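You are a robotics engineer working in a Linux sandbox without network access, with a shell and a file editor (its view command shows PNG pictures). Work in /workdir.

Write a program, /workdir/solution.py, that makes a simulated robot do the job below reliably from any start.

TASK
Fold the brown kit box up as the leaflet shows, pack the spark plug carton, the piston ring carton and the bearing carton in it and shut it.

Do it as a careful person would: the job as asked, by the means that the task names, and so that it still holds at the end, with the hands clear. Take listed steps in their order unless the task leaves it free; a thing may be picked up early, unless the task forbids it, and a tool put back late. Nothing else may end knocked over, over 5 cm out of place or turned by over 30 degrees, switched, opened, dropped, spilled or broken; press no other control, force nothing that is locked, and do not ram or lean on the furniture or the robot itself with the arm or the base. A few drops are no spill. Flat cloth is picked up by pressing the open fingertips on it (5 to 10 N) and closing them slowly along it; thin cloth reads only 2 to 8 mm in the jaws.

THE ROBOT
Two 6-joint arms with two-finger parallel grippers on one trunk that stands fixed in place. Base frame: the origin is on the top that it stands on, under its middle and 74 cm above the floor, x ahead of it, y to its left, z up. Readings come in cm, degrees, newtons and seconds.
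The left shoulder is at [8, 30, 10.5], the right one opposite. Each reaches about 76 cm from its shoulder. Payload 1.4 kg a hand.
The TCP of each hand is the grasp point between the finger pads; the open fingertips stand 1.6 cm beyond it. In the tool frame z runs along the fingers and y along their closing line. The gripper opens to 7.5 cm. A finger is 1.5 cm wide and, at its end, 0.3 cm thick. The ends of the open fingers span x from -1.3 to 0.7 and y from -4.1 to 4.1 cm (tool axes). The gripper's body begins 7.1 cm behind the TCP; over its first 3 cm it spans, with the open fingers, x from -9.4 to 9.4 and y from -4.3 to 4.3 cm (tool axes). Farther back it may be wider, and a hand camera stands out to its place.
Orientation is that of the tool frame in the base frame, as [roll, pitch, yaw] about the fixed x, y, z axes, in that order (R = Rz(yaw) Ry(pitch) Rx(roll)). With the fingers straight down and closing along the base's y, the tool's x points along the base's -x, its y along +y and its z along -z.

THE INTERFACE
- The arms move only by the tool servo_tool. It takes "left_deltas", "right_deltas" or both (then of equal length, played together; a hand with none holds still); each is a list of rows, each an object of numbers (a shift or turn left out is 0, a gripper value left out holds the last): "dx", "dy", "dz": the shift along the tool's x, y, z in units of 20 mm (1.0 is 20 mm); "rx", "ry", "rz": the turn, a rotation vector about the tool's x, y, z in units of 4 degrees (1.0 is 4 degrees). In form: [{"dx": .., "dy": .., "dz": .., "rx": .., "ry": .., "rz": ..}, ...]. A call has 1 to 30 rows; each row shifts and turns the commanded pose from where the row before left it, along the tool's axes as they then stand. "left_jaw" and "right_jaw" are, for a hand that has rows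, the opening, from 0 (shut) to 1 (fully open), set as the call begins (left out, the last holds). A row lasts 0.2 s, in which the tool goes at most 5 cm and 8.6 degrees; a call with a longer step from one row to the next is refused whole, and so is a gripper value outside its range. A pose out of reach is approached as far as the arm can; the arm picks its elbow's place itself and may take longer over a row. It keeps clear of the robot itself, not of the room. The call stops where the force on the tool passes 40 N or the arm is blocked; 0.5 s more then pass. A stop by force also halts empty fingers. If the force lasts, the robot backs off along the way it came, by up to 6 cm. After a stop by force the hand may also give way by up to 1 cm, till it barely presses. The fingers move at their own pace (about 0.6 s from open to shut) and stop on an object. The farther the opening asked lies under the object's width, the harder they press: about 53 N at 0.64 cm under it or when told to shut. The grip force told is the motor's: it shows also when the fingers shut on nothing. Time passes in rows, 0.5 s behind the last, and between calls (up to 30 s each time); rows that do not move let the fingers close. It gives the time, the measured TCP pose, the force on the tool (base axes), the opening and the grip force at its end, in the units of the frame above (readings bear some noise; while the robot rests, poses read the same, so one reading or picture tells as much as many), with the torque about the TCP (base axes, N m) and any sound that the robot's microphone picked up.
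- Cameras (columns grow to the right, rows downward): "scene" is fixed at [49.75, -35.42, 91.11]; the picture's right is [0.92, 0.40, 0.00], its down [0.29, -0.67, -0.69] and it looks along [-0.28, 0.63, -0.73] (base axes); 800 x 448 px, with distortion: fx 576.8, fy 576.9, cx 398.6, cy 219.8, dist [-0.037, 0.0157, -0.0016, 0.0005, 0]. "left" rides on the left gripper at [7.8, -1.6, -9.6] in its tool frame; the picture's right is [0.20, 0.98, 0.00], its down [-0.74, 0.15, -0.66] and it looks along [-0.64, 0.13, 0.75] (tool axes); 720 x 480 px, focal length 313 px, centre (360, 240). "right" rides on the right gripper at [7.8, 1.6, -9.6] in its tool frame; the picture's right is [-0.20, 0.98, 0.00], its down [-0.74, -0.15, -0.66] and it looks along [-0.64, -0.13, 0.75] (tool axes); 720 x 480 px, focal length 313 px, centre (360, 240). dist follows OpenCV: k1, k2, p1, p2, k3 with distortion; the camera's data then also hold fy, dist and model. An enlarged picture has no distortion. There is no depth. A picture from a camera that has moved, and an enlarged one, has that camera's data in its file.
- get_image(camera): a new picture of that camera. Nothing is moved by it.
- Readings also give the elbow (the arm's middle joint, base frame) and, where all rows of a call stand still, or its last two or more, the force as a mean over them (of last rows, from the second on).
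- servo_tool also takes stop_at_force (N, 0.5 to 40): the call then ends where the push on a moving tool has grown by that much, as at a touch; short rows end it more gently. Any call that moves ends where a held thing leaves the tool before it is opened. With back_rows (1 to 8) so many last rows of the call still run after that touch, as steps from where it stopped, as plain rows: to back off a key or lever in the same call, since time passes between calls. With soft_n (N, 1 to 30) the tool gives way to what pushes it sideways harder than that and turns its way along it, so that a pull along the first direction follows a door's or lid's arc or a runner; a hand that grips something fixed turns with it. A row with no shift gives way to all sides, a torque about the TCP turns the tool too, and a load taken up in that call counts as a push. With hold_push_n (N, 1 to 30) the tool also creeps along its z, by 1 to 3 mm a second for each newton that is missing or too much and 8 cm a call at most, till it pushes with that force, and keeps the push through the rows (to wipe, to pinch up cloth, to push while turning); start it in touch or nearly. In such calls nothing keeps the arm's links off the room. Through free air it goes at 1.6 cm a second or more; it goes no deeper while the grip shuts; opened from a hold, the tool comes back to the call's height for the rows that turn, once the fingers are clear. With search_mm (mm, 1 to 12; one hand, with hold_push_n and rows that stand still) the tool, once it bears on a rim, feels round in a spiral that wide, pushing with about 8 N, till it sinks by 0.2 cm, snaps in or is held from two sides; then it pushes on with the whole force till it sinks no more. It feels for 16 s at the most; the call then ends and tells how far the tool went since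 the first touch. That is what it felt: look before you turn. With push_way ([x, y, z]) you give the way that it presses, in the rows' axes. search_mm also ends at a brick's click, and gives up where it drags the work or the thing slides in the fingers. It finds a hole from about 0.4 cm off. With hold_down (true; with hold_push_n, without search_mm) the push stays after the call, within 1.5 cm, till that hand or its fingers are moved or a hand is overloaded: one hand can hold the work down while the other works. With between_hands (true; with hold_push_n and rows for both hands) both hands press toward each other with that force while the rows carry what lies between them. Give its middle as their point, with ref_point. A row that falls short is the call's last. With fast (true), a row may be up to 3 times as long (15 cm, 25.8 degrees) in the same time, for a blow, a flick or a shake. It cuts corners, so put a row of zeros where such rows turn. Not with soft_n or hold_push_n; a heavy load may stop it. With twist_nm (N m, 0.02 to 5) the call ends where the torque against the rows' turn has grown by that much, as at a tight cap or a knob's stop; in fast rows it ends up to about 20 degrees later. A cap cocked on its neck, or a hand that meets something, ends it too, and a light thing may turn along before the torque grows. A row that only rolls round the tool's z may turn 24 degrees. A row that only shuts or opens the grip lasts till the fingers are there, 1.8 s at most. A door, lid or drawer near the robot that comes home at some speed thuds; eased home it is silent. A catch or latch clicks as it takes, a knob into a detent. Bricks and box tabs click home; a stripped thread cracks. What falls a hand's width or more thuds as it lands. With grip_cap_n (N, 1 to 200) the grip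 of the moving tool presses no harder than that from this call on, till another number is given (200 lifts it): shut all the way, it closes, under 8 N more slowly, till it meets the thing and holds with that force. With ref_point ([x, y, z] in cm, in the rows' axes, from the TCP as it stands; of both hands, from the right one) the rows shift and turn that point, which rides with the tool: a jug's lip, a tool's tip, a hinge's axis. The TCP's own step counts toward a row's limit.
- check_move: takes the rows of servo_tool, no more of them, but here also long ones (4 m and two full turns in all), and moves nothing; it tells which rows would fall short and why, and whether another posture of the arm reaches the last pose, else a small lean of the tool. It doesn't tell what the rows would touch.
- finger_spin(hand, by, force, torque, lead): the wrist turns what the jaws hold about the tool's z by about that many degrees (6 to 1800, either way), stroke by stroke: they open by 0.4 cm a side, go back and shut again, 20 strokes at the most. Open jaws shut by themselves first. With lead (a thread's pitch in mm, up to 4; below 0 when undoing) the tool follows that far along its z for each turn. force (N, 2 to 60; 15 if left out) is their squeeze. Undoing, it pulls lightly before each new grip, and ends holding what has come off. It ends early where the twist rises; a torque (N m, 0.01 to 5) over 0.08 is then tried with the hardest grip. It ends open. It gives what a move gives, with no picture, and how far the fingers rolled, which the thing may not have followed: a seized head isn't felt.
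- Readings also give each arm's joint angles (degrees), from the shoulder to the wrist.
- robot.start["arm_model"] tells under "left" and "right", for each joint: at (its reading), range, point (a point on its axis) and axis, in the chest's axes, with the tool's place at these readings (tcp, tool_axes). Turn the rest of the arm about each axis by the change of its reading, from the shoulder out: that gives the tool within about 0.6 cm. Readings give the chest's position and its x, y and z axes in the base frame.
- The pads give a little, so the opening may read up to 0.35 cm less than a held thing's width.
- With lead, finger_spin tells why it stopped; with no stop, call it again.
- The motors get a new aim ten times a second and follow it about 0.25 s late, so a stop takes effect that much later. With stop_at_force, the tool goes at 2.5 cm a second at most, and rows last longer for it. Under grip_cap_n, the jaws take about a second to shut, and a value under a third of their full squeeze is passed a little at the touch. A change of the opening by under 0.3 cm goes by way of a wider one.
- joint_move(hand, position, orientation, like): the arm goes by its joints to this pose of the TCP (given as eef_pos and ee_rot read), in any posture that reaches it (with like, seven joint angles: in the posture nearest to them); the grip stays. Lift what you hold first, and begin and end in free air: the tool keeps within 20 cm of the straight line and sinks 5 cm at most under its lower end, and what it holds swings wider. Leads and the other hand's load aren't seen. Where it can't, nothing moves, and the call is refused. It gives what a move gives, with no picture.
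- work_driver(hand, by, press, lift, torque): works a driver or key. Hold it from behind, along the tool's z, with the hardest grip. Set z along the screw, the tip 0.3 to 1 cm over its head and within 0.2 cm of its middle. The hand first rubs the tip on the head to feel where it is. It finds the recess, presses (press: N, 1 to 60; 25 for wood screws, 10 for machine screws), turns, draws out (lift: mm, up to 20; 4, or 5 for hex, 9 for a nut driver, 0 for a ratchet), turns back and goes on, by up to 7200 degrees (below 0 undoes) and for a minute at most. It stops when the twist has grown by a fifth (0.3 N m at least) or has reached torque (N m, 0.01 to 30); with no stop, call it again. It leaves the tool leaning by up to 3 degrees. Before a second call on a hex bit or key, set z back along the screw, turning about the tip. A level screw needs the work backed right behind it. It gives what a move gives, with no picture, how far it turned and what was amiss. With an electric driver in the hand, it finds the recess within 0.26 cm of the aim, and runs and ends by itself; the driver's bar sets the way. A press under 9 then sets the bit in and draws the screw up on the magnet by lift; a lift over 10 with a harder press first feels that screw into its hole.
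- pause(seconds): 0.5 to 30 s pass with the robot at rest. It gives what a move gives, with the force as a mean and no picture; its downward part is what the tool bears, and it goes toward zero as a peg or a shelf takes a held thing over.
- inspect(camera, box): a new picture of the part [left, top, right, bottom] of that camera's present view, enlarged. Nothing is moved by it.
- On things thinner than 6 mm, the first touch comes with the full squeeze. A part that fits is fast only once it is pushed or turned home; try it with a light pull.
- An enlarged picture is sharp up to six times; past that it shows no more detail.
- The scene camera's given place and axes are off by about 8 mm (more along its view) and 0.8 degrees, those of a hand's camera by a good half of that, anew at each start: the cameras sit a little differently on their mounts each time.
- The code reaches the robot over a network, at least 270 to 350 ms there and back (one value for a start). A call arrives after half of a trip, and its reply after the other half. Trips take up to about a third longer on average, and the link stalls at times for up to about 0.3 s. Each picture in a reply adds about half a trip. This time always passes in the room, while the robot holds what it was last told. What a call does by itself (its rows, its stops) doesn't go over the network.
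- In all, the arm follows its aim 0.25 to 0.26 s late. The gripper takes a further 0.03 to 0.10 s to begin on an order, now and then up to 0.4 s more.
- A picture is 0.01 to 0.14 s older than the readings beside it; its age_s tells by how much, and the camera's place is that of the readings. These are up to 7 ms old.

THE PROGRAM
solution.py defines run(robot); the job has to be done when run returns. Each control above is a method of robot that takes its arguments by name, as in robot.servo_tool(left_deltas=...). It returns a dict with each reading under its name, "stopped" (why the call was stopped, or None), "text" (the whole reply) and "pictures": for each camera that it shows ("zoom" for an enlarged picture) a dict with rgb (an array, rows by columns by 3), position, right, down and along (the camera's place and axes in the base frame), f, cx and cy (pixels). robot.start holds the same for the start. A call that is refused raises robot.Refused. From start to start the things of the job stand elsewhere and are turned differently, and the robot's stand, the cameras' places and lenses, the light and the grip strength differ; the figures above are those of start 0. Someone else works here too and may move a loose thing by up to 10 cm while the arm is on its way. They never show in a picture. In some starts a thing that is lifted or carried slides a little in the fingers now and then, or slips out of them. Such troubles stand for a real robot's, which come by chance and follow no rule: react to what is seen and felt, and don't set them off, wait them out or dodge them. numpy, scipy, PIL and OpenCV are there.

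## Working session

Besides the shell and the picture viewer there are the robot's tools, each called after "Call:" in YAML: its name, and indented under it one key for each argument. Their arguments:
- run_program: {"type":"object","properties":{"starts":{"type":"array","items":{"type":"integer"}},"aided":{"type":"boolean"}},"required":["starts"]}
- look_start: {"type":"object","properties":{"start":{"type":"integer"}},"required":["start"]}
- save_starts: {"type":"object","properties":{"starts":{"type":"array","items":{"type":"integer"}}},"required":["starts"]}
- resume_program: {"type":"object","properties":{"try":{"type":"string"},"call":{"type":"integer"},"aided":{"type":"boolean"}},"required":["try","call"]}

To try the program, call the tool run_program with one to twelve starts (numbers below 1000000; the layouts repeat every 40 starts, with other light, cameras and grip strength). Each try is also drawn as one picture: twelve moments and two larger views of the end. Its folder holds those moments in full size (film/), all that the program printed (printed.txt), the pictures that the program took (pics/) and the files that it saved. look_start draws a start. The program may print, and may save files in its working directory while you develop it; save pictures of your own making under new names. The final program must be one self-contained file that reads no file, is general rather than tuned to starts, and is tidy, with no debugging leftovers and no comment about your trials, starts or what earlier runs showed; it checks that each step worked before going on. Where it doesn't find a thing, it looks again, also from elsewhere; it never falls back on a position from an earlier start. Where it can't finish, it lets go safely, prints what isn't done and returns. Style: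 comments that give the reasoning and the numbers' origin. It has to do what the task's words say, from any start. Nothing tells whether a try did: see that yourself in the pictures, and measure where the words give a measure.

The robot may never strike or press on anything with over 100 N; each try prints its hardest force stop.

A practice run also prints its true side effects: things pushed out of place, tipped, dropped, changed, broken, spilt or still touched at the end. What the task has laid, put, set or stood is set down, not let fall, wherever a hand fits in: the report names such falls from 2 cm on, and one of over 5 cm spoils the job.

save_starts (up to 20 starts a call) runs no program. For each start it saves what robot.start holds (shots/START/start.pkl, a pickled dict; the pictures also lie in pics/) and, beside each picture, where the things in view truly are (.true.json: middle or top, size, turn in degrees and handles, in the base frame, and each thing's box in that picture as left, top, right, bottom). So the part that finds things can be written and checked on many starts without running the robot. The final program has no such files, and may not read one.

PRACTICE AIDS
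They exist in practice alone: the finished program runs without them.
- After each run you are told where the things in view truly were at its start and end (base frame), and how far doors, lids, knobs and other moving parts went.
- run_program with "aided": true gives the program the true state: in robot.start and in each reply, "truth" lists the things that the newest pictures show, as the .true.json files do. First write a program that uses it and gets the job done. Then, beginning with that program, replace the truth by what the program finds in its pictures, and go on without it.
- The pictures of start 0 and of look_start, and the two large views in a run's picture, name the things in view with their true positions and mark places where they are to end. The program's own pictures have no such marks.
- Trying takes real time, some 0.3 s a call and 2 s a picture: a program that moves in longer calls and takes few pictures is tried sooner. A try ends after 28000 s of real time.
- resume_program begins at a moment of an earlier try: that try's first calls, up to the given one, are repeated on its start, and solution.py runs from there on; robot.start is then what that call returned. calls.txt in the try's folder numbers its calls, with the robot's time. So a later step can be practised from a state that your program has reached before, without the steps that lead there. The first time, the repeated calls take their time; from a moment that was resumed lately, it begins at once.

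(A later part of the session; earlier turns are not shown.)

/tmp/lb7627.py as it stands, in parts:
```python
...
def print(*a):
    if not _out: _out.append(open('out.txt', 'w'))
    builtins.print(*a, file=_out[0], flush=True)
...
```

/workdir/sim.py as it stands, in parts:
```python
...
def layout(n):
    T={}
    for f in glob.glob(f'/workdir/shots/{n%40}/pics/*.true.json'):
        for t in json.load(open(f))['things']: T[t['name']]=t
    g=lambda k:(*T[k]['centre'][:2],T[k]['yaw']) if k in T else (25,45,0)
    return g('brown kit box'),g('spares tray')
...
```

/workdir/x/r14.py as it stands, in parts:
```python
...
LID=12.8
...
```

```bash
cd /workdir && cat sim.py ls.py lb.py fl fl2 pr st.py
```

```text
"""local replica: python3 sim.py START [solution.py]"""
import mujoco,numpy as np,json,glob,sys,os,runpy,cv2,pickle,collections
from scipy.spatial.transform import Rotation as Rot
from kin import ik,fk
import plan
S=lambda *a:' '.join('%.6f'%(v/100) for v in np.ravel(a))
SD={'left':1,'right':-1}
def model(box,tray,mu=.8,mf=1.,kc=.02):
    meshes=[];H={}
    def prism(name,P,o):
        P=np.array(P,float)-o
        if len(P)==2: return f'<geom name="{name}" class="card" type="box" pos="{S(*P.mean(0),0)}" size="{S(*abs(P[1]-P[0])/2,.15)}"/>'
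        meshes.append(f'<mesh name="{name}" vertex="{S([[*p,z] for p in P for z in(-.15,.15)])}"/>');return f'<geom name="{name}" class="card" type="mesh" mesh="{name}"/>'
    def panel(name,o,po,axis,P,length,kids=''):
        H[name]=length
        return f'<body name="{name}" pos="{S(o[0]-po[0],o[1]-po[1],0)}"><joint name="{name}" axis="{axis}" stiffness="{kc*length}" damping="{.0004*length}" armature="{3e-6*length}" frictionloss="{.048*kc*length}" solimpfriction=".999 .9999 .001" solreffriction=".004 1" range="-90 178"/>{prism(name,P,o)}{kids}</body>'
    b=''.join(prism(f'base{i}',P,(0,0)) for i,P in enumerate(([(-9.15,-6.03),(9.15,6.9)],[(-9.15,-6.9),(9.15,-6.48)])));wings=''
    for n,s in(('left',-1),('right',1)):
        o=(9.15*s,0)
        ears=''.join(panel(f'{n} {m} ear',(9.15*s,6.57*t),o,f'{t} 0 0',np.array([(10,6.57),(9.4,7.3),(9.4,12.55),(13.25,12.55),(14.3,10.55),(14.3,6.57)])*(s,t),4.9) for m,t in(('front',-1),('back',1)))
        b+=panel(n+' side',o,(0,0),f'0 {-s} 0',[(9.15*s,-6.57),(14.46*s,6.57)],13.1,ears)
        wings+=panel(n+' lid wing',(8.68*s,18),(0,12.22),f'0 {-s} 0',np.array([(8.7,12.9),(10.3,13.7),(11.7,15.2),(13.2,17.8),(13.2,22.55),(8.7,24.3)])*(s,1),11.4)
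    b+=panel('front wall',(0,-6.9),(0,0),'-1 0 0',[(-9.25,-6.9),(9.25,-12.21)],18.4,panel('wall top',(0,-12.21),(0,-6.9),'-1 0 0',[(-8.85,-12.21),(8.85,-12.88)],17.7,panel('inner wall',(0,-12.88),(0,-12.21),'-1 0 0',[(-8.82,-12.88),(8.82,-12.88),(8.55,-17.95),(-8.55,-17.95)],17.6,''.join(prism(f'tab{k}',[(3.3*k,-17.95),(6.75*k,-18.25)],(0,-12.88)) for k in(1,-1)))))
    b+=panel('back wall',(0,6.9),(0,0),'1 0 0',[(-9.15,6.9),(9.15,12.22)],18.3,panel('lid',(0,12.22),(0,6.9),'1 0 0',[(-8.68,12.22),(8.68,25.02)],17.6,wings+panel('lid flap',(0,25.02),(0,12.22),'1 0 0',[(-8.2,25.02),(8.2,25.02),(7.05,29.5),(-7.05,29.5)],16.4)))
    w=f'<body name="base" pos="{S(box[0],box[1],.15)}" euler="0 0 {box[2]}"><freejoint name="base"/>{b}</body>'
    rim=''.join(f'<geom type="box" pos="{S(x,y,.5)}" size="{S(a,c,.5)}" mass=".02" rgba=".2 .2 .2 1"/>' for x,y,a,c in((6.35,0,.15,12.5),(-6.35,0,.15,12.5),(0,12.35,6.5,.15),(0,-12.35,6.5,.15)))
    w+=f'<body name="spares tray" pos="{S(tray[0],tray[1],0)}" euler="0 0 {tray[2]}"><freejoint/><geom type="box" pos="0 0 .002" size=".065 .125 .002" mass=".1" rgba=".2 .2 .2 1"/>{rim}</body>'
    a=np.radians(tray[2])
    for n,y,sz,c in(('spark plug',8.2,(8.6,2.2,2.2),'1 1 0'),('piston ring',.4,(5.6,5.6,1.7),'0 0 1'),('bearing',-8,(4.4,3.4,2),'0 1 0')):
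        w+=f'<body name="{n} carton" pos="{S(tray[0]-y*np.sin(a),tray[1]+y*np.cos(a),.4+sz[2]/2)}" euler="0 0 {tray[2]}"><freejoint/><geom type="box" size="{S(np.array(sz)/2)}" mass=".06" rgba="{c} 1"/></body>'
    eq=act=''
    for k in(1,-1): meshes.append(f'<mesh name="f{k}" vertex="{S([(x,k*y,1.6-z) for x,t,z in((.6,.3,0),(-.6,.3,0),(.7,1.7,5.6),(-5.6,1,5.6),(-2,2,5.6),(.7,2.2,8.7),(-6.5,2.2,8.7)) for y in(0,t)])}"/>')
    for h,s in SD.items():
        def link(i,pos,ax,m,com,fr,kids):
            sp=''.join(f'<geom class="arm" size="{S(p[3])}" pos="{S(p[:3]*(1,s,1)+((4.4,0,16.6) if i==6 else 0))}"/>' for p in plan.P[plan.L==i] if not(i==6 and p[2]>-6))
            return f'<body name="{h}{i}" pos="{S(pos)}" gravcomp="1"><joint name="{h}{i}" axis="{ax}" armature="{.032 if i<4 else .002}" frictionloss="{fr}" damping="{5 if i<4 else 1.5}" solimpfriction=".99 .999 .001"/><inertial pos="{S(com)}" mass="{m}" diaginertia=".001 .001 .001"/>{sp}{kids}</body>'
        f=''.join(f'<body name="{h} finger{k}" pos=".044 0 .166" gravcomp="1"><joint name="{h}f{k}" type="slide" axis="0 {k} 0" range="0 .0375" armature="1" damping="30" solreflimit=".005 1"/><geom class="arm" type="mesh" mesh="f{k}" mass=".07" priority="2" friction="{mf} .003" condim="4" rgba=".3 .3 .35 1"/></body>' for k in(1,-1))
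        e=np.radians(13.76)
        w+=link(1,(6,30*s,10.5),'0 0 1',.3,(0,0,0),.45,link(2,(2,0,0),'0 1 0',1.4,(0,0,13),.7,link(3,(0,0,26.4),'0 1 0',1,(-5,0,12),.8,link(4,(-25.23*np.sin(e),0,25.23*np.cos(e)),'0 1 0',.45,(-4,0,6),.1,link(5,(0,0,7.4),'-1 0 0',.4,(0,0,1),.06,link(6,(0,0,0),'0 0 1',.6,(0,0,7),.05,f))))))
        eq+=f'<joint joint1="{h}f1" joint2="{h}f-1" solref=".004 1" solimp=".99 .999 .001"/>'
        act+=''.join(f'<position joint="{h}{i}" kp="{80 if i<4 else 10}"/>' for i in range(1,7))+f'<position joint="{h}f1" kp="30000" kv="300" forcerange="-80 80"/>'
    eq+=''.join(f'<joint name="{n}" joint1="{n}" polycoef="1.5708 0 0 0 0" active="false" solref=".005 1" solimp=".99 .999 .001"/>' for n in('front wall','wall top','inner wall'))
    xml=f'''<mujoco><option timestep=".002" cone="elliptic" impratio="10" integrator="implicitfast" noslip_iterations="2"><flag multiccd="enable"/></option><default><geom friction=".4" solref=".005 1" solimp=".98 .999 .001" contype="1" conaffinity="3"/><default class="card"><geom density="200" friction="{mu}" rgba=".8 .6 .35 1"/></default><default class="arm"><geom contype="2" conaffinity="0" rgba=".7 .7 .8 1"/></default></default>
<asset>{''.join(meshes)}</asset><worldbody><geom type="plane" size="1 1 1" priority="1" rgba=".5 .55 .5 1"/><geom class="arm" type="cylinder" size=".022 .3" pos="0 0 .31"/>{w}</worldbody><equality>{eq}</equality><actuator>{act}</actuator></mujoco>'''
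    return mujoco.MjModel.from_xml_string(xml),H
def layout(n):
    T={}
    for f in glob.glob(f'/workdir/shots/{n%40}/pics/*.true.json'):
        for t in json.load(open(f))['things']: T[t['name']]=t
    g=lambda k:(*T[k]['centre'][:2],T[k]['yaw']) if k in T else (25,45,0)
    return g('brown kit box'),g('spares tray')
class Sim:
    class Refused(Exception):pass
    def __init__(s,box,tray,err=0,seed=0,**k):
        s.m,s.len=model(box,tray,**k);s.H=list(s.len);s.kc=k.get('kc',.02);s.peak=np.zeros(len(s.H));m=s.m;s.ji=[m.joint(n).id for n in s.H];s.d=d=mujoco.MjData(m);s.hi=np.array([m.joint(n).qposadr[0] for n in s.H]);s.rng=np.random.default_rng(seed)
        s.qi={h:[m.joint(f'{h}{i}').qposadr[0] for i in range(1,7)] for h in SD};s.ci={'left':0,'right':7};s.cmd={};s.jaw={h:1 for h in SD}
        s.off={h:s.rng.normal(0,1,3)*err*(1,1,.6) if 0 else s.rng.normal(0,1,3)*err*np.array([1,1,.6]) for h in SD}
        for h in SD:
            s.cmd[h]=fk(np.array([.5,25.3,76.8,78.6,89.6,.6]),SD[h]);d.qpos[s.qi[h]]=d.ctrl[s.ci[h]:s.ci[h]+6]=s.toq(s.cmd[h],h)
            d.joint(h+'f1').qpos=d.joint(h+'f-1').qpos=d.ctrl[s.ci[h]+6]=.0375
        s.frames=[];s.touch=collections.Counter();s.snd='';s.worst=9;s.wait(.1);s.start=s.rep()
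    def toq(s,T,h):
        T=T.copy();T[:3,3]+=s.off[h];q=np.radians(ik(T,SD[h])[0]);k=SD[h];return np.array([-q[0]*k,q[1],q[2],q[3],k*(q[4]-np.pi/2),-k*q[5]])
    def read(s,h):
        q=np.degrees(s.d.qpos[s.qi[h]]);k=SD[h];q=np.array([-q[0]*k,q[1],q[2],q[3],90+k*q[4],-k*q[5]]);T=fk(q,k);T[:3,3]-=s.off[h];return T,q
    def wait(s,t,goal={}):
        m,d=s.m,s.d;n=max(1,round(t/.02));c0=d.ctrl.copy()
        for i in range(n):
            for h in SD:
                c=s.ci[h]
                if h in goal: d.ctrl[c:c+6]=c0[c:c+6]+(goal[h]-c0[c:c+6])*(i+1)/n
                x=d.joint(h+'f1').qpos[0];lim=m.actuator_forcerange[c+6,1]/30000+.0012
                d.ctrl[c+6]=np.clip(d.ctrl[c+6]+np.clip((s.jaw[h]*.0375 if s.jaw[h] else -.003)-d.ctrl[c+6],-.0012,.0012),x-lim,x+lim)
            mujoco.mj_step(m,d,10)
            a=np.degrees(d.qpos[s.hi]);r=np.degrees(m.qpos_spring[s.hi])
            s.peak=np.maximum(s.peak,abs(a));el=19+.32*np.maximum(s.peak,28);Ty=s.kc*.575*np.array([s.len[n] for n in s.H])*(1+.25*np.clip((70-s.peak)/40,0,1))
            r=r+np.maximum(a-el-r,0)*.01;r=np.where(a>-12,np.clip(r,a-el*1.15,np.maximum(a+16,0)),np.minimum(r,a+28))
            m.qpos_spring[s.hi]=np.radians(r);m.jnt_stiffness[s.ji]=Ty/np.radians(el)
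            if not s.__dict__.get('clicked'):
                g=lambda n:np.degrees(d.joint(n).qpos[0]);f,t,w=g('front wall'),g('wall top'),g('inner wall')
                if f>83 and f+t+w>267 and t>78: s.clicked=1;s.snd='\nsound: click'
            if i%5==4:
                for j,c in enumerate(d.contact):
                    f=np.zeros(6);mujoco.mj_contactForce(m,d,j,f);a,b=sorted(m.body(m.geom_bodyid[g]).name for g in c.geom)
                    if (a[-1].isdigit() and 'finger' not in a or b[-1].isdigit() and 'finger' not in b) and f[0]>.05: s.touch[a,b]=max(s.touch[a,b],round(float(f[0]),1))
    def contacts(s):
        m,d=s.m,s.d;o=collections.Counter()
        for j,c in enumerate(d.contact):
            f=np.zeros(6);mujoco.mj_contactForce(m,d,j,f);o['/'.join(sorted(m.body(m.geom_bodyid[g]).name for g in c.geom))]+=f[0]
        return {k:round(float(v),1) for k,v in o.items() if v>.3 and 'world' not in k and 'tray' not in k}
    def rep(s,text=''):
        m,d=s.m,s.d;r=dict(stopped=None,clock=d.time,pictures={},truth=[])
        if s.touch: text+='\nARM TOUCH '+str(dict(s.touch));s.touch.clear()
        r['text']='clock'+text+s.snd;s.snd=''
        for h in SD:
            T,q=s.read(h);jp,jr=np.zeros((2,3,m.nv));mujoco.mj_jac(m,d,jp,jr,T[:3,3]/100,m.body(h+'6').id);dof=[m.joint(f'{h}{i}').dofadr[0] for i in range(1,7)];c=s.ci[h]
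            F=-np.linalg.solve(np.r_[jp,jr][:,dof].T,d.actuator_force[c:c+6])
            r.update({h+'_eef_pos':T[:3,3].round(2).tolist(),h+'_ee_rot':Rot.from_matrix(T[:3,:3]).as_euler('xyz',degrees=True).round(1).tolist(),h+'_contact_force':F[:3].round(1).tolist(),h+'_ft_torque':F[3:].round(2).tolist(),h+'_opening':round(float(d.joint(h+'f1').qpos[0])*200,2),h+'_grasp_force':round(abs(float(d.actuator_force[c+6]))/2,1),h+'_joint angles':np.insert(q,2,0).tolist()})
        for n in['base','spares tray','spark plug carton','piston ring carton','bearing carton']:
            R=d.body(n).xmat.reshape(3,3);r['truth'].append(dict(name=n.replace('base','brown kit box'),centre=(d.body(n).xpos*100).round(1).tolist(),yaw=round(float(np.degrees(np.arctan2(R[1,0],R[0,0])))),tilt=round(float(np.degrees(np.arccos(min(1,R[2,2])))))))
        r['truth']+=[dict(name='brown kit box '+n,now=round(float(np.degrees(d.qpos[i])),1)) for n,i in zip(s.H,s.hi)]
        return r
    def servo_tool(s,**k):
        hs=[h for h in SD if h+'_deltas' in k];s.wait(.15);text='';worst=(.5,'')
        for h in hs:
            s.jaw[h]=k.get(h+'_jaw',s.jaw[h])
            if 'grip_cap_n' in k: s.m.actuator_forcerange[s.ci[h]+6]=np.array([-2,2])*min(42,k['grip_cap_n'])
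        assert len(k[hs[0]+'_deltas'])<=30
        for i in range(len(k[hs[0]+'_deltas'])):
            for h in hs:
                r=k[h+'_deltas'][i];D=np.eye(4);D[:3,3]=[2*r.get(a,0) for a in('dx','dy','dz')];v=[4*r.get(a,0) for a in('rx','ry','rz')];D[:3,:3]=Rot.from_rotvec(v,degrees=True).as_matrix()
                if np.linalg.norm(v)>8.6 or np.linalg.norm(D[:3,3])>5: raise s.Refused('row too long')
                s.cmd[h]=s.cmd[h]@D;mg,q=plan.margins([s.cmd[h]],SD[h]);ap=plan.apart([s.cmd['left']],[s.cmd['right']])[0]
                worst=min(worst,(min(mg.min(),ap),f'\nTIGHT {h} row {i} q{q[0].round()} joint,reach,own {mg[0].round(1)} apart {ap:.1f}'))
                if mg[0,:2].min()<0: text='\n'+h+' hand out of reach'
            if text:
                for h in hs: s.cmd[h]=s.read(h)[0]
                break
            s.wait(.2,{h:s.toq(s.cmd[h],h) for h in hs})
        s.wait(.25);r=s.rep(text+worst[1]);s.wait(.15);return r
    def pause(s,seconds): s.wait(min(seconds,2));return s.rep()
    def get_image(s,camera): s.wait(.2);return dict(s.rep(),pictures={camera:None})
    def check_move(s,**k): return dict(text='every row is in reach')
    def snap(s,label='',az=-30,el=20,dist=55,at=(0,0,5),fov=38):
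        """view in the box frame: az 0 looks from +x"""
        m,d=s.m,s.d;R=d.body('base').xmat.reshape(3,3);yaw=np.arctan2(R[1,0],R[0,0]);a,e=np.radians(az)+yaw,np.radians(el);w,h=320,240
        u=-np.array([np.cos(a)*np.cos(e),np.sin(a)*np.cos(e),np.sin(e)]);p=d.body('base').xpos+Rot.from_euler('z',yaw).apply(at)/100-u*dist/100
        rt=np.cross(u,[0,0,1]);rt/=np.linalg.norm(rt);dn=np.cross(u,rt);f=w/2/np.tan(np.radians(fov/2));xx,yy=np.meshgrid(np.arange(w)-w/2,np.arange(h)-h/2)
        V=(u+xx[...,None]*rt/f+yy[...,None]*dn/f).reshape(-1,3);g=np.zeros(w*h,'i4');D=np.zeros(w*h);N=np.zeros(w*h*3)
        for i in range(m.ngeom): n=m.body(m.geom_bodyid[i]).name;m.geom_group[i]=3 if n[-1] in'12345' and 'finger' not in n or m.geom_type[i]==5 else 0
        mujoco.mj_multiRay(m,d,p,V.ravel(),np.array([1,1,1,0,0,0],'u1'),1,-1,g,D,N,w*h,10)
        im=(m.geom_rgba[g,2::-1]*(.55+.45*N.reshape(-1,3)@(-u*.4+rt*.45+[0,0,.7]))[:,None]*255).clip(0,255).reshape(h,w,3).astype('u1');g=g.reshape(h,w)
        im[1:][g[1:]!=g[:-1]]=0;im[:,1:][g[:,1:]!=g[:,:-1]]=0;im=np.ascontiguousarray(im);cv2.putText(im,label,(3,14),0,.45,(0,255,255),1);s.frames.append(im)
    def film(s):
        F=s.frames
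        if F: F=F+[F[0]*0]*(-len(F)%4);cv2.imwrite('/workdir/v/a.png',np.vstack([np.hstack(F[i:i+4]) for i in range(0,len(F),4)]))
    def fold(s,rest,lock=False):
        for n,a in rest.items():
            for k,i in zip(s.H,s.hi):
                if k.endswith(n): s.d.qpos[i],s.m.qpos_spring[i]=np.radians(np.broadcast_to(a,2));s.peak[s.H.index(k)]=(abs(np.ravel(a)[-1])+19)/.68
        s.d.eq_active[-3:]=lock;s.wait(.5);s.start=s.rep()
"""ls.py exp.py [k=v ...]: run an experiment on the replica; exp.py may define setup(**k)->Sim"""
import sys,os,runpy,subprocess
sys.path.insert(0,'/workdir');import sim
d=f'/tmp/ls{os.getpid()}';os.makedirs(d);subprocess.run(['/workdir/mk',sys.argv[1],d+'/s.py']);os.chdir(d)
P={k:eval(v) for k,v in (a.split('=',1) for a in sys.argv[2:])}
g=runpy.run_path('s.py',dict(P=P,Sim=sim.Sim,layout=sim.layout));r=g['setup']()
try: g['run'](r)
finally: r.film();print(open('out.txt').read())
"""lb.py exp.py k=[values] ...: sweep on the replica, prints lines starting with RES (and TROUBLE)"""
import sys,os,runpy,subprocess,itertools,multiprocessing as mp
os.environ['OMP_NUM_THREADS']=os.environ['OPENBLAS_NUM_THREADS']='1'
sys.path.insert(0,'/workdir');import sim
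S=f'/tmp/lb{os.getpid()}.py';subprocess.run(['/workdir/mk',sys.argv[1],S])
G={k:(lambda v:list(v) if isinstance(v,(list,range)) else [v])(eval(v)) for k,v in (a.split('=',1) for a in sys.argv[2:])}
seeds=G.pop('seed',[0])
def one(P):
    d=f'/tmp/ls{os.getpid()}';os.makedirs(d,exist_ok=True);os.chdir(d)
    g=runpy.run_path(S,dict(P=P,Sim=sim.Sim,layout=sim.layout));r=g['setup']();r.snap=lambda *a,**k:0;g['run'](r)
    t=open('out.txt').read()
    return ' '.join(l.replace('RES ','') for l in t.split('\n') if l.startswith(('RES','TROUBLE')))+('*' if 'ARM TOUCH' in t else '')
C=[dict(zip(G,v)) for v in itertools.product(*G.values())]
with mp.Pool(2) as p: R=p.map(one,[dict(c,seed=s) for c in C for s in seeds],1)
for i,c in enumerate(C): print(' '.join(f'{k}={v}' for k,v in c.items() if len(G[k])>1),':',' | '.join(R[i*len(seeds):(i+1)*len(seeds)]))
#!/bin/bash
sed "s/right finger-1/B/g; s/right finger1/A/g; s/[lr]be=[0-9]* //g; s/inner wall/iw/g; s/front wall/fw/g; s/wall top/wt/g; s/left front ear/lfe/g; s/right front ear/rfe/g; s/'//g; s/  step . c\[[^]]*\]//" | cut -c1-260
#!/bin/bash
sed -E "s/(l|r)(f|b)e=[0-9]* //g; s/(fw|wt|iw|ls|rs|llw|rlw)=[0-9]* //g; s/'[a-z ]*front ear[a-z \/]*': [0-9.]*,? ?//g; s/'front wall\/[a-z]* front ear': [0-9.]*,? ?//g; s/'//g; s/  step (.) c\[[^]]*\]/\1/; s/right/R/g; s/left/L/g; s/finger/f/g; s/ +/ /g" | cut -c1-260
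#!/bin/bash
cat $(ls -d /workdir/runs/* | tail -${1:-1} | head -1)/out.txt
import subprocess,sys,time
exec(subprocess.run('cat src/[a-e]_*.py',shell=True,capture_output=True,text=True).stdout)
xs=np.arange(16,33,2);ys=np.arange(-12,41,4);yaws=np.arange(-180,180,15)
def free(b,F):
    c=b.corners();w=np.einsum('fij,nj->fni',F[:,:3,:3],c)+F[:,None,:3,3];ok=(w[...,0].max(1)<44)&(w[...,1].min(1)>-23)&(w[...,1].max(1)<62)&(w[...,0].min(1)>-8)
    up=c[:,2]>.6
    if up.any():
        for p,r in(((0,0),7),((6,30),8),((6,-30),8)): ok&=np.linalg.norm(w[:,up,:2]-p,axis=2).min(1)>r
    return ok
def show(name,b,scripts):
    t=time.time();Pl=np.array(list(itertools.product(ys,yaws,xs)));F=np.array([planar(x,y,w) for y,w,x in Pl]);ok=free(b,F)&free(b.folded({'left side':76,'right side':76}),F);r=np.full(len(F),-9.)
    r[ok]=np.max([script_room(s,F[ok]) for s in scripts],0).clip(-8,9);r=r.reshape(len(ys),len(yaws),-1).max(2)
    print(name,'%.1fs'%(time.time()-t),'\n    -180  -90   0     90')
    for y,l in zip(ys,r):
        if l.max()>1: print('%3d'%y,''.join(' ' if v==-9 else '.' if v<1 else str(int(v)) for v in l))
pr=itertools.product
def why(script,place):
    held={};o=[]
    for n,(h,aims,*_) in enumerate(script):
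        if not aims: continue
        q=postures(aims,[planar(*place)],h)[0];c=ball_centres(q,h);i,j=OWN_PAIRS;own=np.linalg.norm(c[:,i]-c[:,j],axis=2)-BALL_RADIUS[i]-BALL_RADIUS[j]
        jm=np.minimum(q-JOINT_MIN,JOINT_MAX-q)/4;a,k=np.unravel_index(jm.argmin(),jm.shape);o.append((jm.min(),f's{n}.{a} q{k+1}={q[a,k]:.0f}'))
        a,k=np.unravel_index(own.argmin(),own.shape);o.append((own.min(),f's{n}.{a} own{BALLS[i[k],:4].astype(int)}{BALLS[j[k],:4].astype(int)}'))
        by=FAR_LIMIT+3.5+.6*c[...,2]-c[...,0]-BALL_RADIUS;a,k=np.unravel_index(by.argmin(),by.shape);o.append((by.min(),f's{n}.{a} far{c[a,k].round()}'))
        o.append(((q[:,2].min()-14)**2/510,f's{n} stretch'))
        if OTHER[h] in held: o.append((arms_gap({h:q,OTHER[h]:held[OTHER[h]]}).min(),f's{n} gap'))
        held[h]=q[-1]
    print(place,'; '.join('%.1f %s'%v for v in sorted(o)[:4]))
if __name__=='__main__':
    b=Box((0,0,0))
    for n in('left side','right side'):
        show(n,b,[pinch_up(b,n,h,f,t/2,y)+scoop_over(b.folded({n:15}),n,h,f,t,y) for h,f,t,y in pr(HANDS,(1,-1),(0,-20,20),(-3,3))])
    b=b.folded({'left side':76,'right side':76})
    for e,n,h in((-1,'front','right'),(1,'back','left')):
        show(n,b,[pin_down(OTHER[h],f,-13*e,20*e)+wipe_ear(b,f'left {n} ear',h,e,30)+wipe_ear(b,f'right {n} ear',h,e,30) for f in(1,-1)])
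```

```bash
cd /workdir
cat pnp.py mont.py lg.py; ls shots/3 shots/3/pics; cat shots/3/pics/*left*.json | head -c 3000; ls runs; python3 mont.py 3 0.7 shots/3/pics/*.png shots/10/pics/*.png shots/22/pics/*.png
```

```text
import pickle,sys
from lib0 import *
from builtins import print
from scipy.optimize import least_squares
from scipy.ndimage import map_coordinates,gaussian_filter1d
half=[(0,-17.95),(3.2,-17.95),(3.45,-18.25),(6.6,-18.25),(6.85,-17.95),(8.55,-17.95),(8.85,-12.3),(9.25,-12.2),(9.25,-6.6),(9.4,-6.6),(9.4,-12.55),(13.25,-12.55),(14.3,-10.55),(14.3,-6.6),(14.46,-6.6),(14.46,6.6),(14.3,6.6),(14.3,10.55),(13.25,12.55),(9.4,12.55),(9.4,6.6),(9.15,6.6),(9.15,12.25),(8.8,12.25),(8.8,12.9),(10.3,13.7),(11.7,15.2),(13.2,17.8),(13.2,22.55),(8.8,24.3),(8.8,25.05),(8.2,25.1),(7.05,29.5),(0,29.5)]
OUT=np.array(half+[(-x,y) for x,y in half[-2:0:-1]])
SL=[np.array([(3.22,-6.48),(3.22,-6.05),(6.85,-6.05),(6.85,-6.48)]),np.array([(-6.85,-6.48),(-6.85,-6.05),(-3.22,-6.05),(-3.22,-6.48)])]
P=[];N=[];ID=[]
for poly in [OUT]+SL:
    for a,b in zip(poly,np.roll(poly,-1,0)):
        l=np.linalg.norm(b-a)
        if l<1: continue
        t=(b-a)/l
        for s in np.arange(.3,l-.2,.3): P.append([*(a+t*s),.3]);N.append([t[1],-t[0],0]);ID.append((abs(a[0]+b[0])/2,(a[1]+b[1])/2))
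P=np.array(P);N=np.array(N);ID=np.array(ID).round(2)
def truebox(tr):
    L={'brown kit box':(0,0),'inner wall':(0,-15.49),'front wall':(0,-9.57),'back wall':(0,9.57),'lid':(0,18.63),'lid flap':(0,27.24),'wall top':(0,-12.55),'left lid wing':(-10.67,18.95),'right lid wing':(10.67,18.95)}
    a=np.array([L[k] for k in L if k in tr]);w=np.array([tr[k]['centre'][:2] for k in L if k in tr])
    za=(a-a.mean(0))@[1,1j];zw=(w-w.mean(0))@[1,1j];th=np.angle((zw*za.conj()).sum());R=rot(Z,np.degrees(th))
    return pose(R,[*(w.mean(0)-R[:2,:2]@a.mean(0)),0])
def camT(p):
    u,_,v=np.linalg.svd(np.c_[p['right'],p['down'],p['along']]);return pose(u@v,p['position'])
def fit(p,B):
    im=cv2.GaussianBlur(p['rgb'].astype('f4'),(0,0),.7);c=(im[...,0]-im[...,2]);ratio=c/(im.sum(2)+20);lum=im.mean(2)
    C0=np.linalg.inv(B)@camT(p)
    def proj(x,Q):
        C=C0@pose(Rot.from_rotvec(np.radians(x[3:])).as_matrix(),x[:3]);q=(Q-C[:3,3])@C[:3,:3]
        return q[:,:2]/np.maximum(q[:,2:],.5)*p['f']+[p['cx']-.5,p['cy']-.5]
    x=np.zeros(6)
    for w in (40,30,20,12,8,5,4,3):
        u=proj(x,P);t=proj(x,P+.01*np.cross(Z,N))-u;n=np.c_[t[:,1],-t[:,0]];n/=np.linalg.norm(n,axis=1)[:,None]+1e-9;n*=np.sign(((proj(x,P+.01*N)-u)*n).sum(1))[:,None]
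        s=np.arange(-w-3,w+3.1,.25);S=u[:,None]+n[:,None]*s[:,None]
        g=lambda I:map_coordinates(I,[S[...,1],S[...,0]],order=1,mode='nearest')
        d=-gaussian_filter1d(g(im[...,0]),2,axis=1,order=1);r=g(ratio);l=g(lum)
        d=d[:,12:-12]*(r[:,:-24]>.08)*((r[:,:-24]-r[:,24:]>.04)|(w<6))
        k=(d*np.exp(-(s[12:-12]/w)**2)).argmax(1);i=np.arange(len(k))
        ok=(d[i,k]>2)&(u>4).all(1)&(u<[716,476]).all(1)
        m=S[i,k+12][ok];nn=n[ok]
        f=lambda x:np.r_[((proj(x,P[ok])-m)*nn).sum(1),x/[1,1,1,4,4,4]*w/4]
        x=least_squares(f,x,loss='cauchy',f_scale=w/6).x
    e=f(x)[:-6]
    return B@C0@pose(Rot.from_rotvec(np.radians(x[3:])).as_matrix(),x[:3]),(abs(e)<1).sum(),np.median(abs(e)),proj(x,P)
if __name__=='__main__':
  from kin import ik
  import glob
  for run in sys.argv[1:]:
    L=pickle.load(open(glob.glob(f'runs/{run}*/log.pkl')[0],'rb'))
    for e in L:
        for h,p in e['pics'].items():
            if h not in H or e['n']==0: continue
            B=truebox(e['truth']);C,n,err,u=fit(p,B);r=e['read']
            T=pose(Rot.from_euler('xyz',r[h+'_ee_rot'],degrees=True).as_matrix(),r[h+'_eef_pos'])
            Tt=C@np.linalg.inv(camT(p))@T;sd=1 if h=='left' else -1
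            print(run,e['n'],h[0],n,round(err,2),'dp',Tt[:3,3]-T[:3,3],'true-read q',(ik(Tt,sd)[0]-ik(T,sd)[0]).round(1),'read-cmd',(ik(T,sd)[0]-ik(e['cmd'][h],sd)[0]).round(1),r[h+'_contact_force'])
import sys,cv2,numpy as np,glob
# mont.py cols scale files...   (files relative to newest run if not found)
cols=int(sys.argv[1]);sc=float(sys.argv[2]);fs=[]
last=sorted(glob.glob('/workdir/runs/*'))[-1]
for f in sys.argv[3:]: fs+=sorted(glob.glob(f)) or sorted(glob.glob(last+'/'+f))
ims=[cv2.resize(cv2.imread(f),None,fx=sc,fy=sc,interpolation=cv2.INTER_AREA) for f in fs]
h=max(i.shape[0] for i in ims);w=max(i.shape[1] for i in ims)
o=np.zeros((h*((len(ims)+cols-1)//cols),w*cols,3),'u1')
for k,i in enumerate(ims):
    cv2.putText(i,fs[k].split('/')[-1][:-4],(3,14),0,.5,(0,255,255),1)
    o[k//cols*h:k//cols*h+i.shape[0],k%cols*w:k%cols*w+i.shape[1]]=i
cv2.imwrite('/workdir/v/a.png',o)
import sys,glob,pickle,subprocess
exec(subprocess.run('cat src/[a-e]_*.py src/dev.py',shell=True,capture_output=True,text=True).stdout.replace('def print(','def _p('))
d=sorted(glob.glob('runs/*'))[-1] if len(sys.argv)<4 else glob.glob(f'runs/{sys.argv[3]}*')[0];L=pickle.load(open(d+'/log.pkl','rb'));B=np.eye(4);f=lambda v:str(np.round(v,1).tolist()).replace(' ','')
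for i,l in enumerate(L):
    b=l['truth'].get('brown kit box')
    if b: B=planar(*b['centre'][:2],b['yaw'])
    if int(sys.argv[1])<=i<=int(sys.argv[2]) and l['name']=='servo_tool':
        r=l['read'];o=[]
        for h in HANDS:
            if h+'_deltas' in l['args']:
                q=joints(pose(Rotation.from_euler('xyz',r[h+'_ee_rot'],degrees=True).as_matrix(),r[h+'_eef_pos']),h)+DQ15[h]
                o+=[h[0],len(l['args'][h+'_deltas']),f(apply(np.linalg.inv(B)@tool_pose(q,h),TIP*Z)),'F'+f(B[:3,:3].T@r[h+'_contact_force']),r[h+'_opening']]
        print(i,*o,b and (f(b['centre']),b['yaw']),' '.join(f"{short(k)}={t['now']:.0f}" for k,t in l['truth'].items() if abs(t.get('now',0))>1.5))
shots/3:
pics
start.pkl

shots/3/pics:
000_left.json
000_left.png
000_left.true.json
000_right.json
000_right.png
000_right.true.json
000_scene.json
000_scene.png
000_scene.true.json
{"position": [31.8, 27.9, 21.36], "right": [-0.2026, 0.9792, 0.0011], "down": [0.7579, 0.1561, 0.6334], "along": [0.6201, 0.1291, -0.7738], "f": 312.8, "cx": 360.0, "cy": 240.0, "age_s": 0.047}{"time_s": 0.0, "things": [{"name": "brown kit box", "centre": [21.0, -16.5, 0.2], "size": [18.3, 13.8, 0.3], "yaw": 85.0, "tilt": 0, "foot_top_z": [0.0, 0.3]}, {"name": "spark plug carton", "centre": [20.4, 11.2, 1.5], "size": [8.6, 2.2, 2.2], "yaw": 97.0, "tilt": 0, "foot_top_z": [0.4, 2.6]}, {"name": "brown kit box inside", "top": [20.9, -16.5, 0.3], "size": [15.6, 10.1], "yaw": 85.0}, {"name": "piston ring carton", "centre": [28.2, 12.1, 1.3], "size": [5.6, 5.6, 1.7], "yaw": 97.0, "tilt": 0, "foot_top_z": [0.4, 2.1]}, {"name": "bearing carton", "centre": [36.5, 13.1, 1.4], "size": [4.4, 3.4, 2.0], "yaw": 97.0, "tilt": 0, "foot_top_z": [0.4, 2.4], "box": [10, 0, 140, 57]}, {"name": "brown kit box left front ear",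 "centre": [29.5, -29.1, 0.2], "handles": [[31.8, -28.3, 0.2]], "moves": "turns", "axis": [-0.09, -1.0, 0.0], "pivot": [26.5, -28.9, 0.2], "now": -0.0, "shut_open": [90.0, 0.0]}, {"name": "brown kit box inner wall", "centre": [36.5, -17.9, 0.2], "handles": [[38.3, -18.1, 0.2]], "moves": "turns", "axis": [-0.09, -1.0, 0.0], "pivot": [33.9, -17.7, 0.2], "now": -0.0, "shut_open": [90.0, 0.0]}, {"name": "brown kit box wall top", "centre": [33.6, -17.6, 0.2], "moves": "turns", "axis": [-0.09, -1.0, 0.0], "pivot": [33.2, -17.6, 0.2], "now": -0.0, "shut_open": [90.0, 0.0]}, {"name": "brown kit box front wall", "centre": [30.6, -17.4, 0.2], "moves": "turns", "axis": [-0.09, -1.0, 0.0], "pivot": [27.9, -17.1, 0.2], "now": -0.0, "shut_open": [90.0, 0.0]}, {"name": "brown kit box left side", "centre": [20.0, -28.3, 0.2], "moves": "turns", "axis": [-1.0, 0.09, 0.0], "pivot": [20.2, -25.6, 0.2], "now": -0.0, "shut_open": [90.0, 0.0]}, {"name": "spares tray", "centre": [28.6, 12.2, 0.5], "size": [13.0, 25.0, 1.0], "yaw": 97.0, "tilt": 0, "foot_top_z": [0.0, 1.0], "box": [0, 0, 223, 107]}, {"name": "brown kit box left back ear", "centre": [10.5, -27.4, 0.2], "handles": [[8.4, -26.2, 0.2]], "moves": "turns", "axis": [0.09, 1.0, 0.0], "pivot": [13.4, -27.8, 0.2], "now": 0.0, "shut_open": [90.0, 0.0]}, {"name": "brown kit box back wall", "centre": [11.5, -15.7, 0.2], "moves": "turns", "axis": [0.09, 1.0, 0.0], "pivot": [14.2, -15.9, 0.2], "now": -0.0, "shut_open": [90.0, 0.0]}, {"name": "brown kit box left lid wing", "centre": [1.2, -25.5, 0.2], "handles": [[-0.2, -27.1, 0.2]], "moves": "turns", "axis": [-1.0, 0.09, 0.0], "pivot": [1.7, -23.5, 0.2], "now": 0.0, "shut_open": [90.0, 0.0]}, {"name": "brown kit box lid", "centre": [2.5, -14.9, 0.2], "moves": "turns", "axis": [0.09, 1.0, 0.0],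 "pivot": [8.9, -15.4, 0.2], "now": -0.0, "shut_open": [90.0, 0.0]}]}003_start4
004_start17
005_start4
006_start17
007_start17
008_start13
009_start15
010_start15
011_start15
012_start15
013_start15
014_start15
015_start15
016_start15
017_start15
018_start15
019_start15
020_start15
021_start15
022_start15
023_start15
024_start15
025_start15
026_start15
027_start15
028_start15
029_start15
030_start15
031_start15
032_start15
033_start15
034_start15
035_start15
036_start15
037_start15
038_start15
039_start15
040_start15
041_start15
042_start15
043_start15
044_start15
045_start15
046_start15
047_start15
048_start15
```

View /workdir/v/a.png

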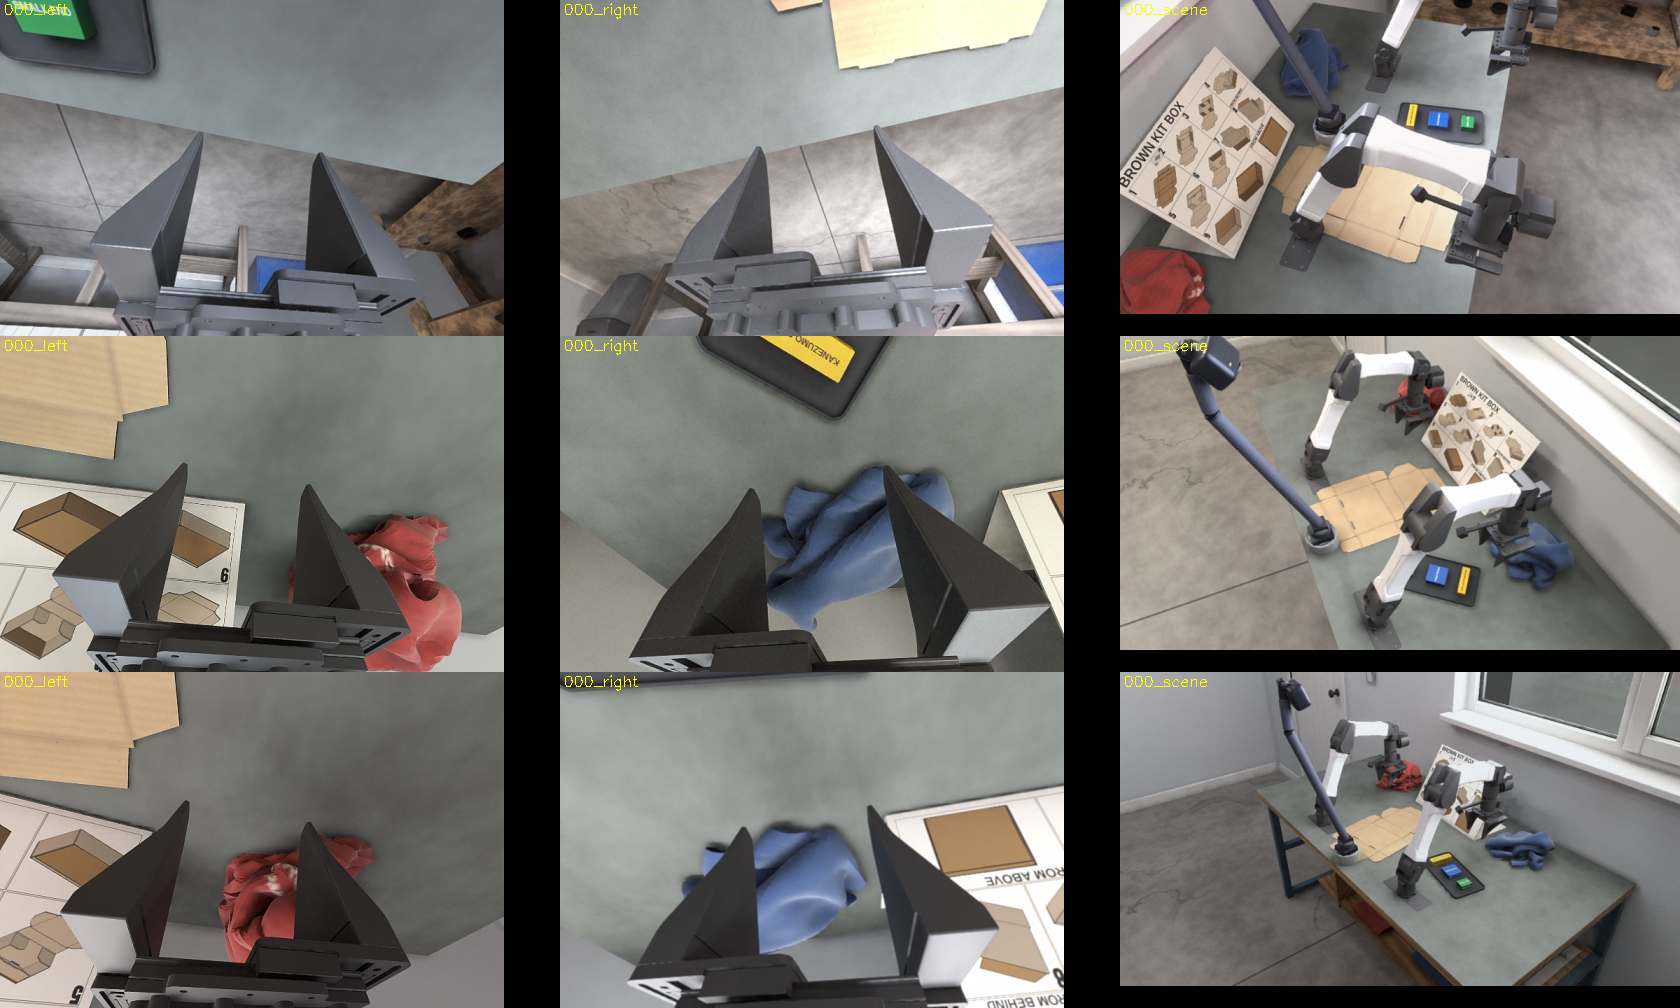

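```bash
cd /workdir && python3 - <<'E'
import cv2,numpy as np,sys
sys.path.insert(0,'.')
from sim import layout
ims=[]
for i in range(40):
    im=cv2.resize(cv2.imread(f'shots/{i}/pics/000_scene.png'),(320,179),interpolation=cv2.INTER_AREA);cv2.putText(im,str(i),(3,14),0,.5,(0,255,255),1);ims.append(im)
    b,t=layout(i);print(i,np.round(b).astype(int).tolist(),np.round(t).astype(int).tolist(),end=' | ' if i%3!=2 else '\n')
ims+=[ims[0]*0]*2
cv2.imwrite('v/a.png',np.vstack([np.hstack(ims[i:i+6]) for i in range(0,42,6)]))
E
```

```text
0 [22, 23, 112] [23, 55, 41] | 1 [16, -7, 103] [24, 30, -151] | 2 [20, -7, 59] [30, 23, 155]
3 [21, -16, 85] [29, 12, 97] | 4 [24, -35, 97] [27, 4, -110] | 5 [15, 4, -75] [29, -20, 87]
6 [26, -37, 63] [25, 45, 0] | 7 [16, 7, -94] [24, -27, 7] | 8 [19, 13, -59] [24, -14, 87]
9 [20, -5, 58] [27, 19, -90] | 10 [17, 8, -88] [27, -25, -130] | 11 [26, -38, -160] [25, 6, 53]
12 [25, -20, 105] [29, 14, 104] | 13 [22, -7, 92] [31, 29, 4] | 14 [18, 47, -12] [21, 6, -3]
15 [27, -10, 138] [32, 26, 13] | 16 [22, -20, 95] [18, 14, 96] | 17 [21, -2, -163] [29, 32, -134]
18 [22, -22, 108] [24, 11, -56] | 19 [26, -1, -164] [24, 37, -170] | 20 [29, 12, -149] [25, 45, 0]
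21 [20, 4, -129] [27, -34, 0] | 22 [18, 6, -82] [25, -33, -12] | 23 [20, -15, 93] [20, 12, -84]
24 [16, 4, -114] [28, -24, 80] | 25 [24, -22, 102] [15, 14, -95] | 26 [20, -12, 155] [24, 23, 180]
27 [22, -22, 72] [22, 8, -119] | 28 [22, -39, -175] [18, 7, -159] | 29 [23, -9, 74] [29, 23, -137]
30 [20, -9, 70] [24, 18, -84] | 31 [22, -49, 144] [18, -3, 16] | 32 [30, -31, -165] [25, 45, 0]
33 [18, 10, -77] [24, -28, -171] | 34 [27, -27, -156] [30, 22, -91] | 35 [16, 47, 176] [27, 5, 20]
36 [22, -20, 95] [27, 9, 6] | 37 [25, -26, 163] [24, 15, -78] | 38 [18, -6, 104] [26, 25, 167]
39 [21, -5, 125] [30, 29, -165] | 
```

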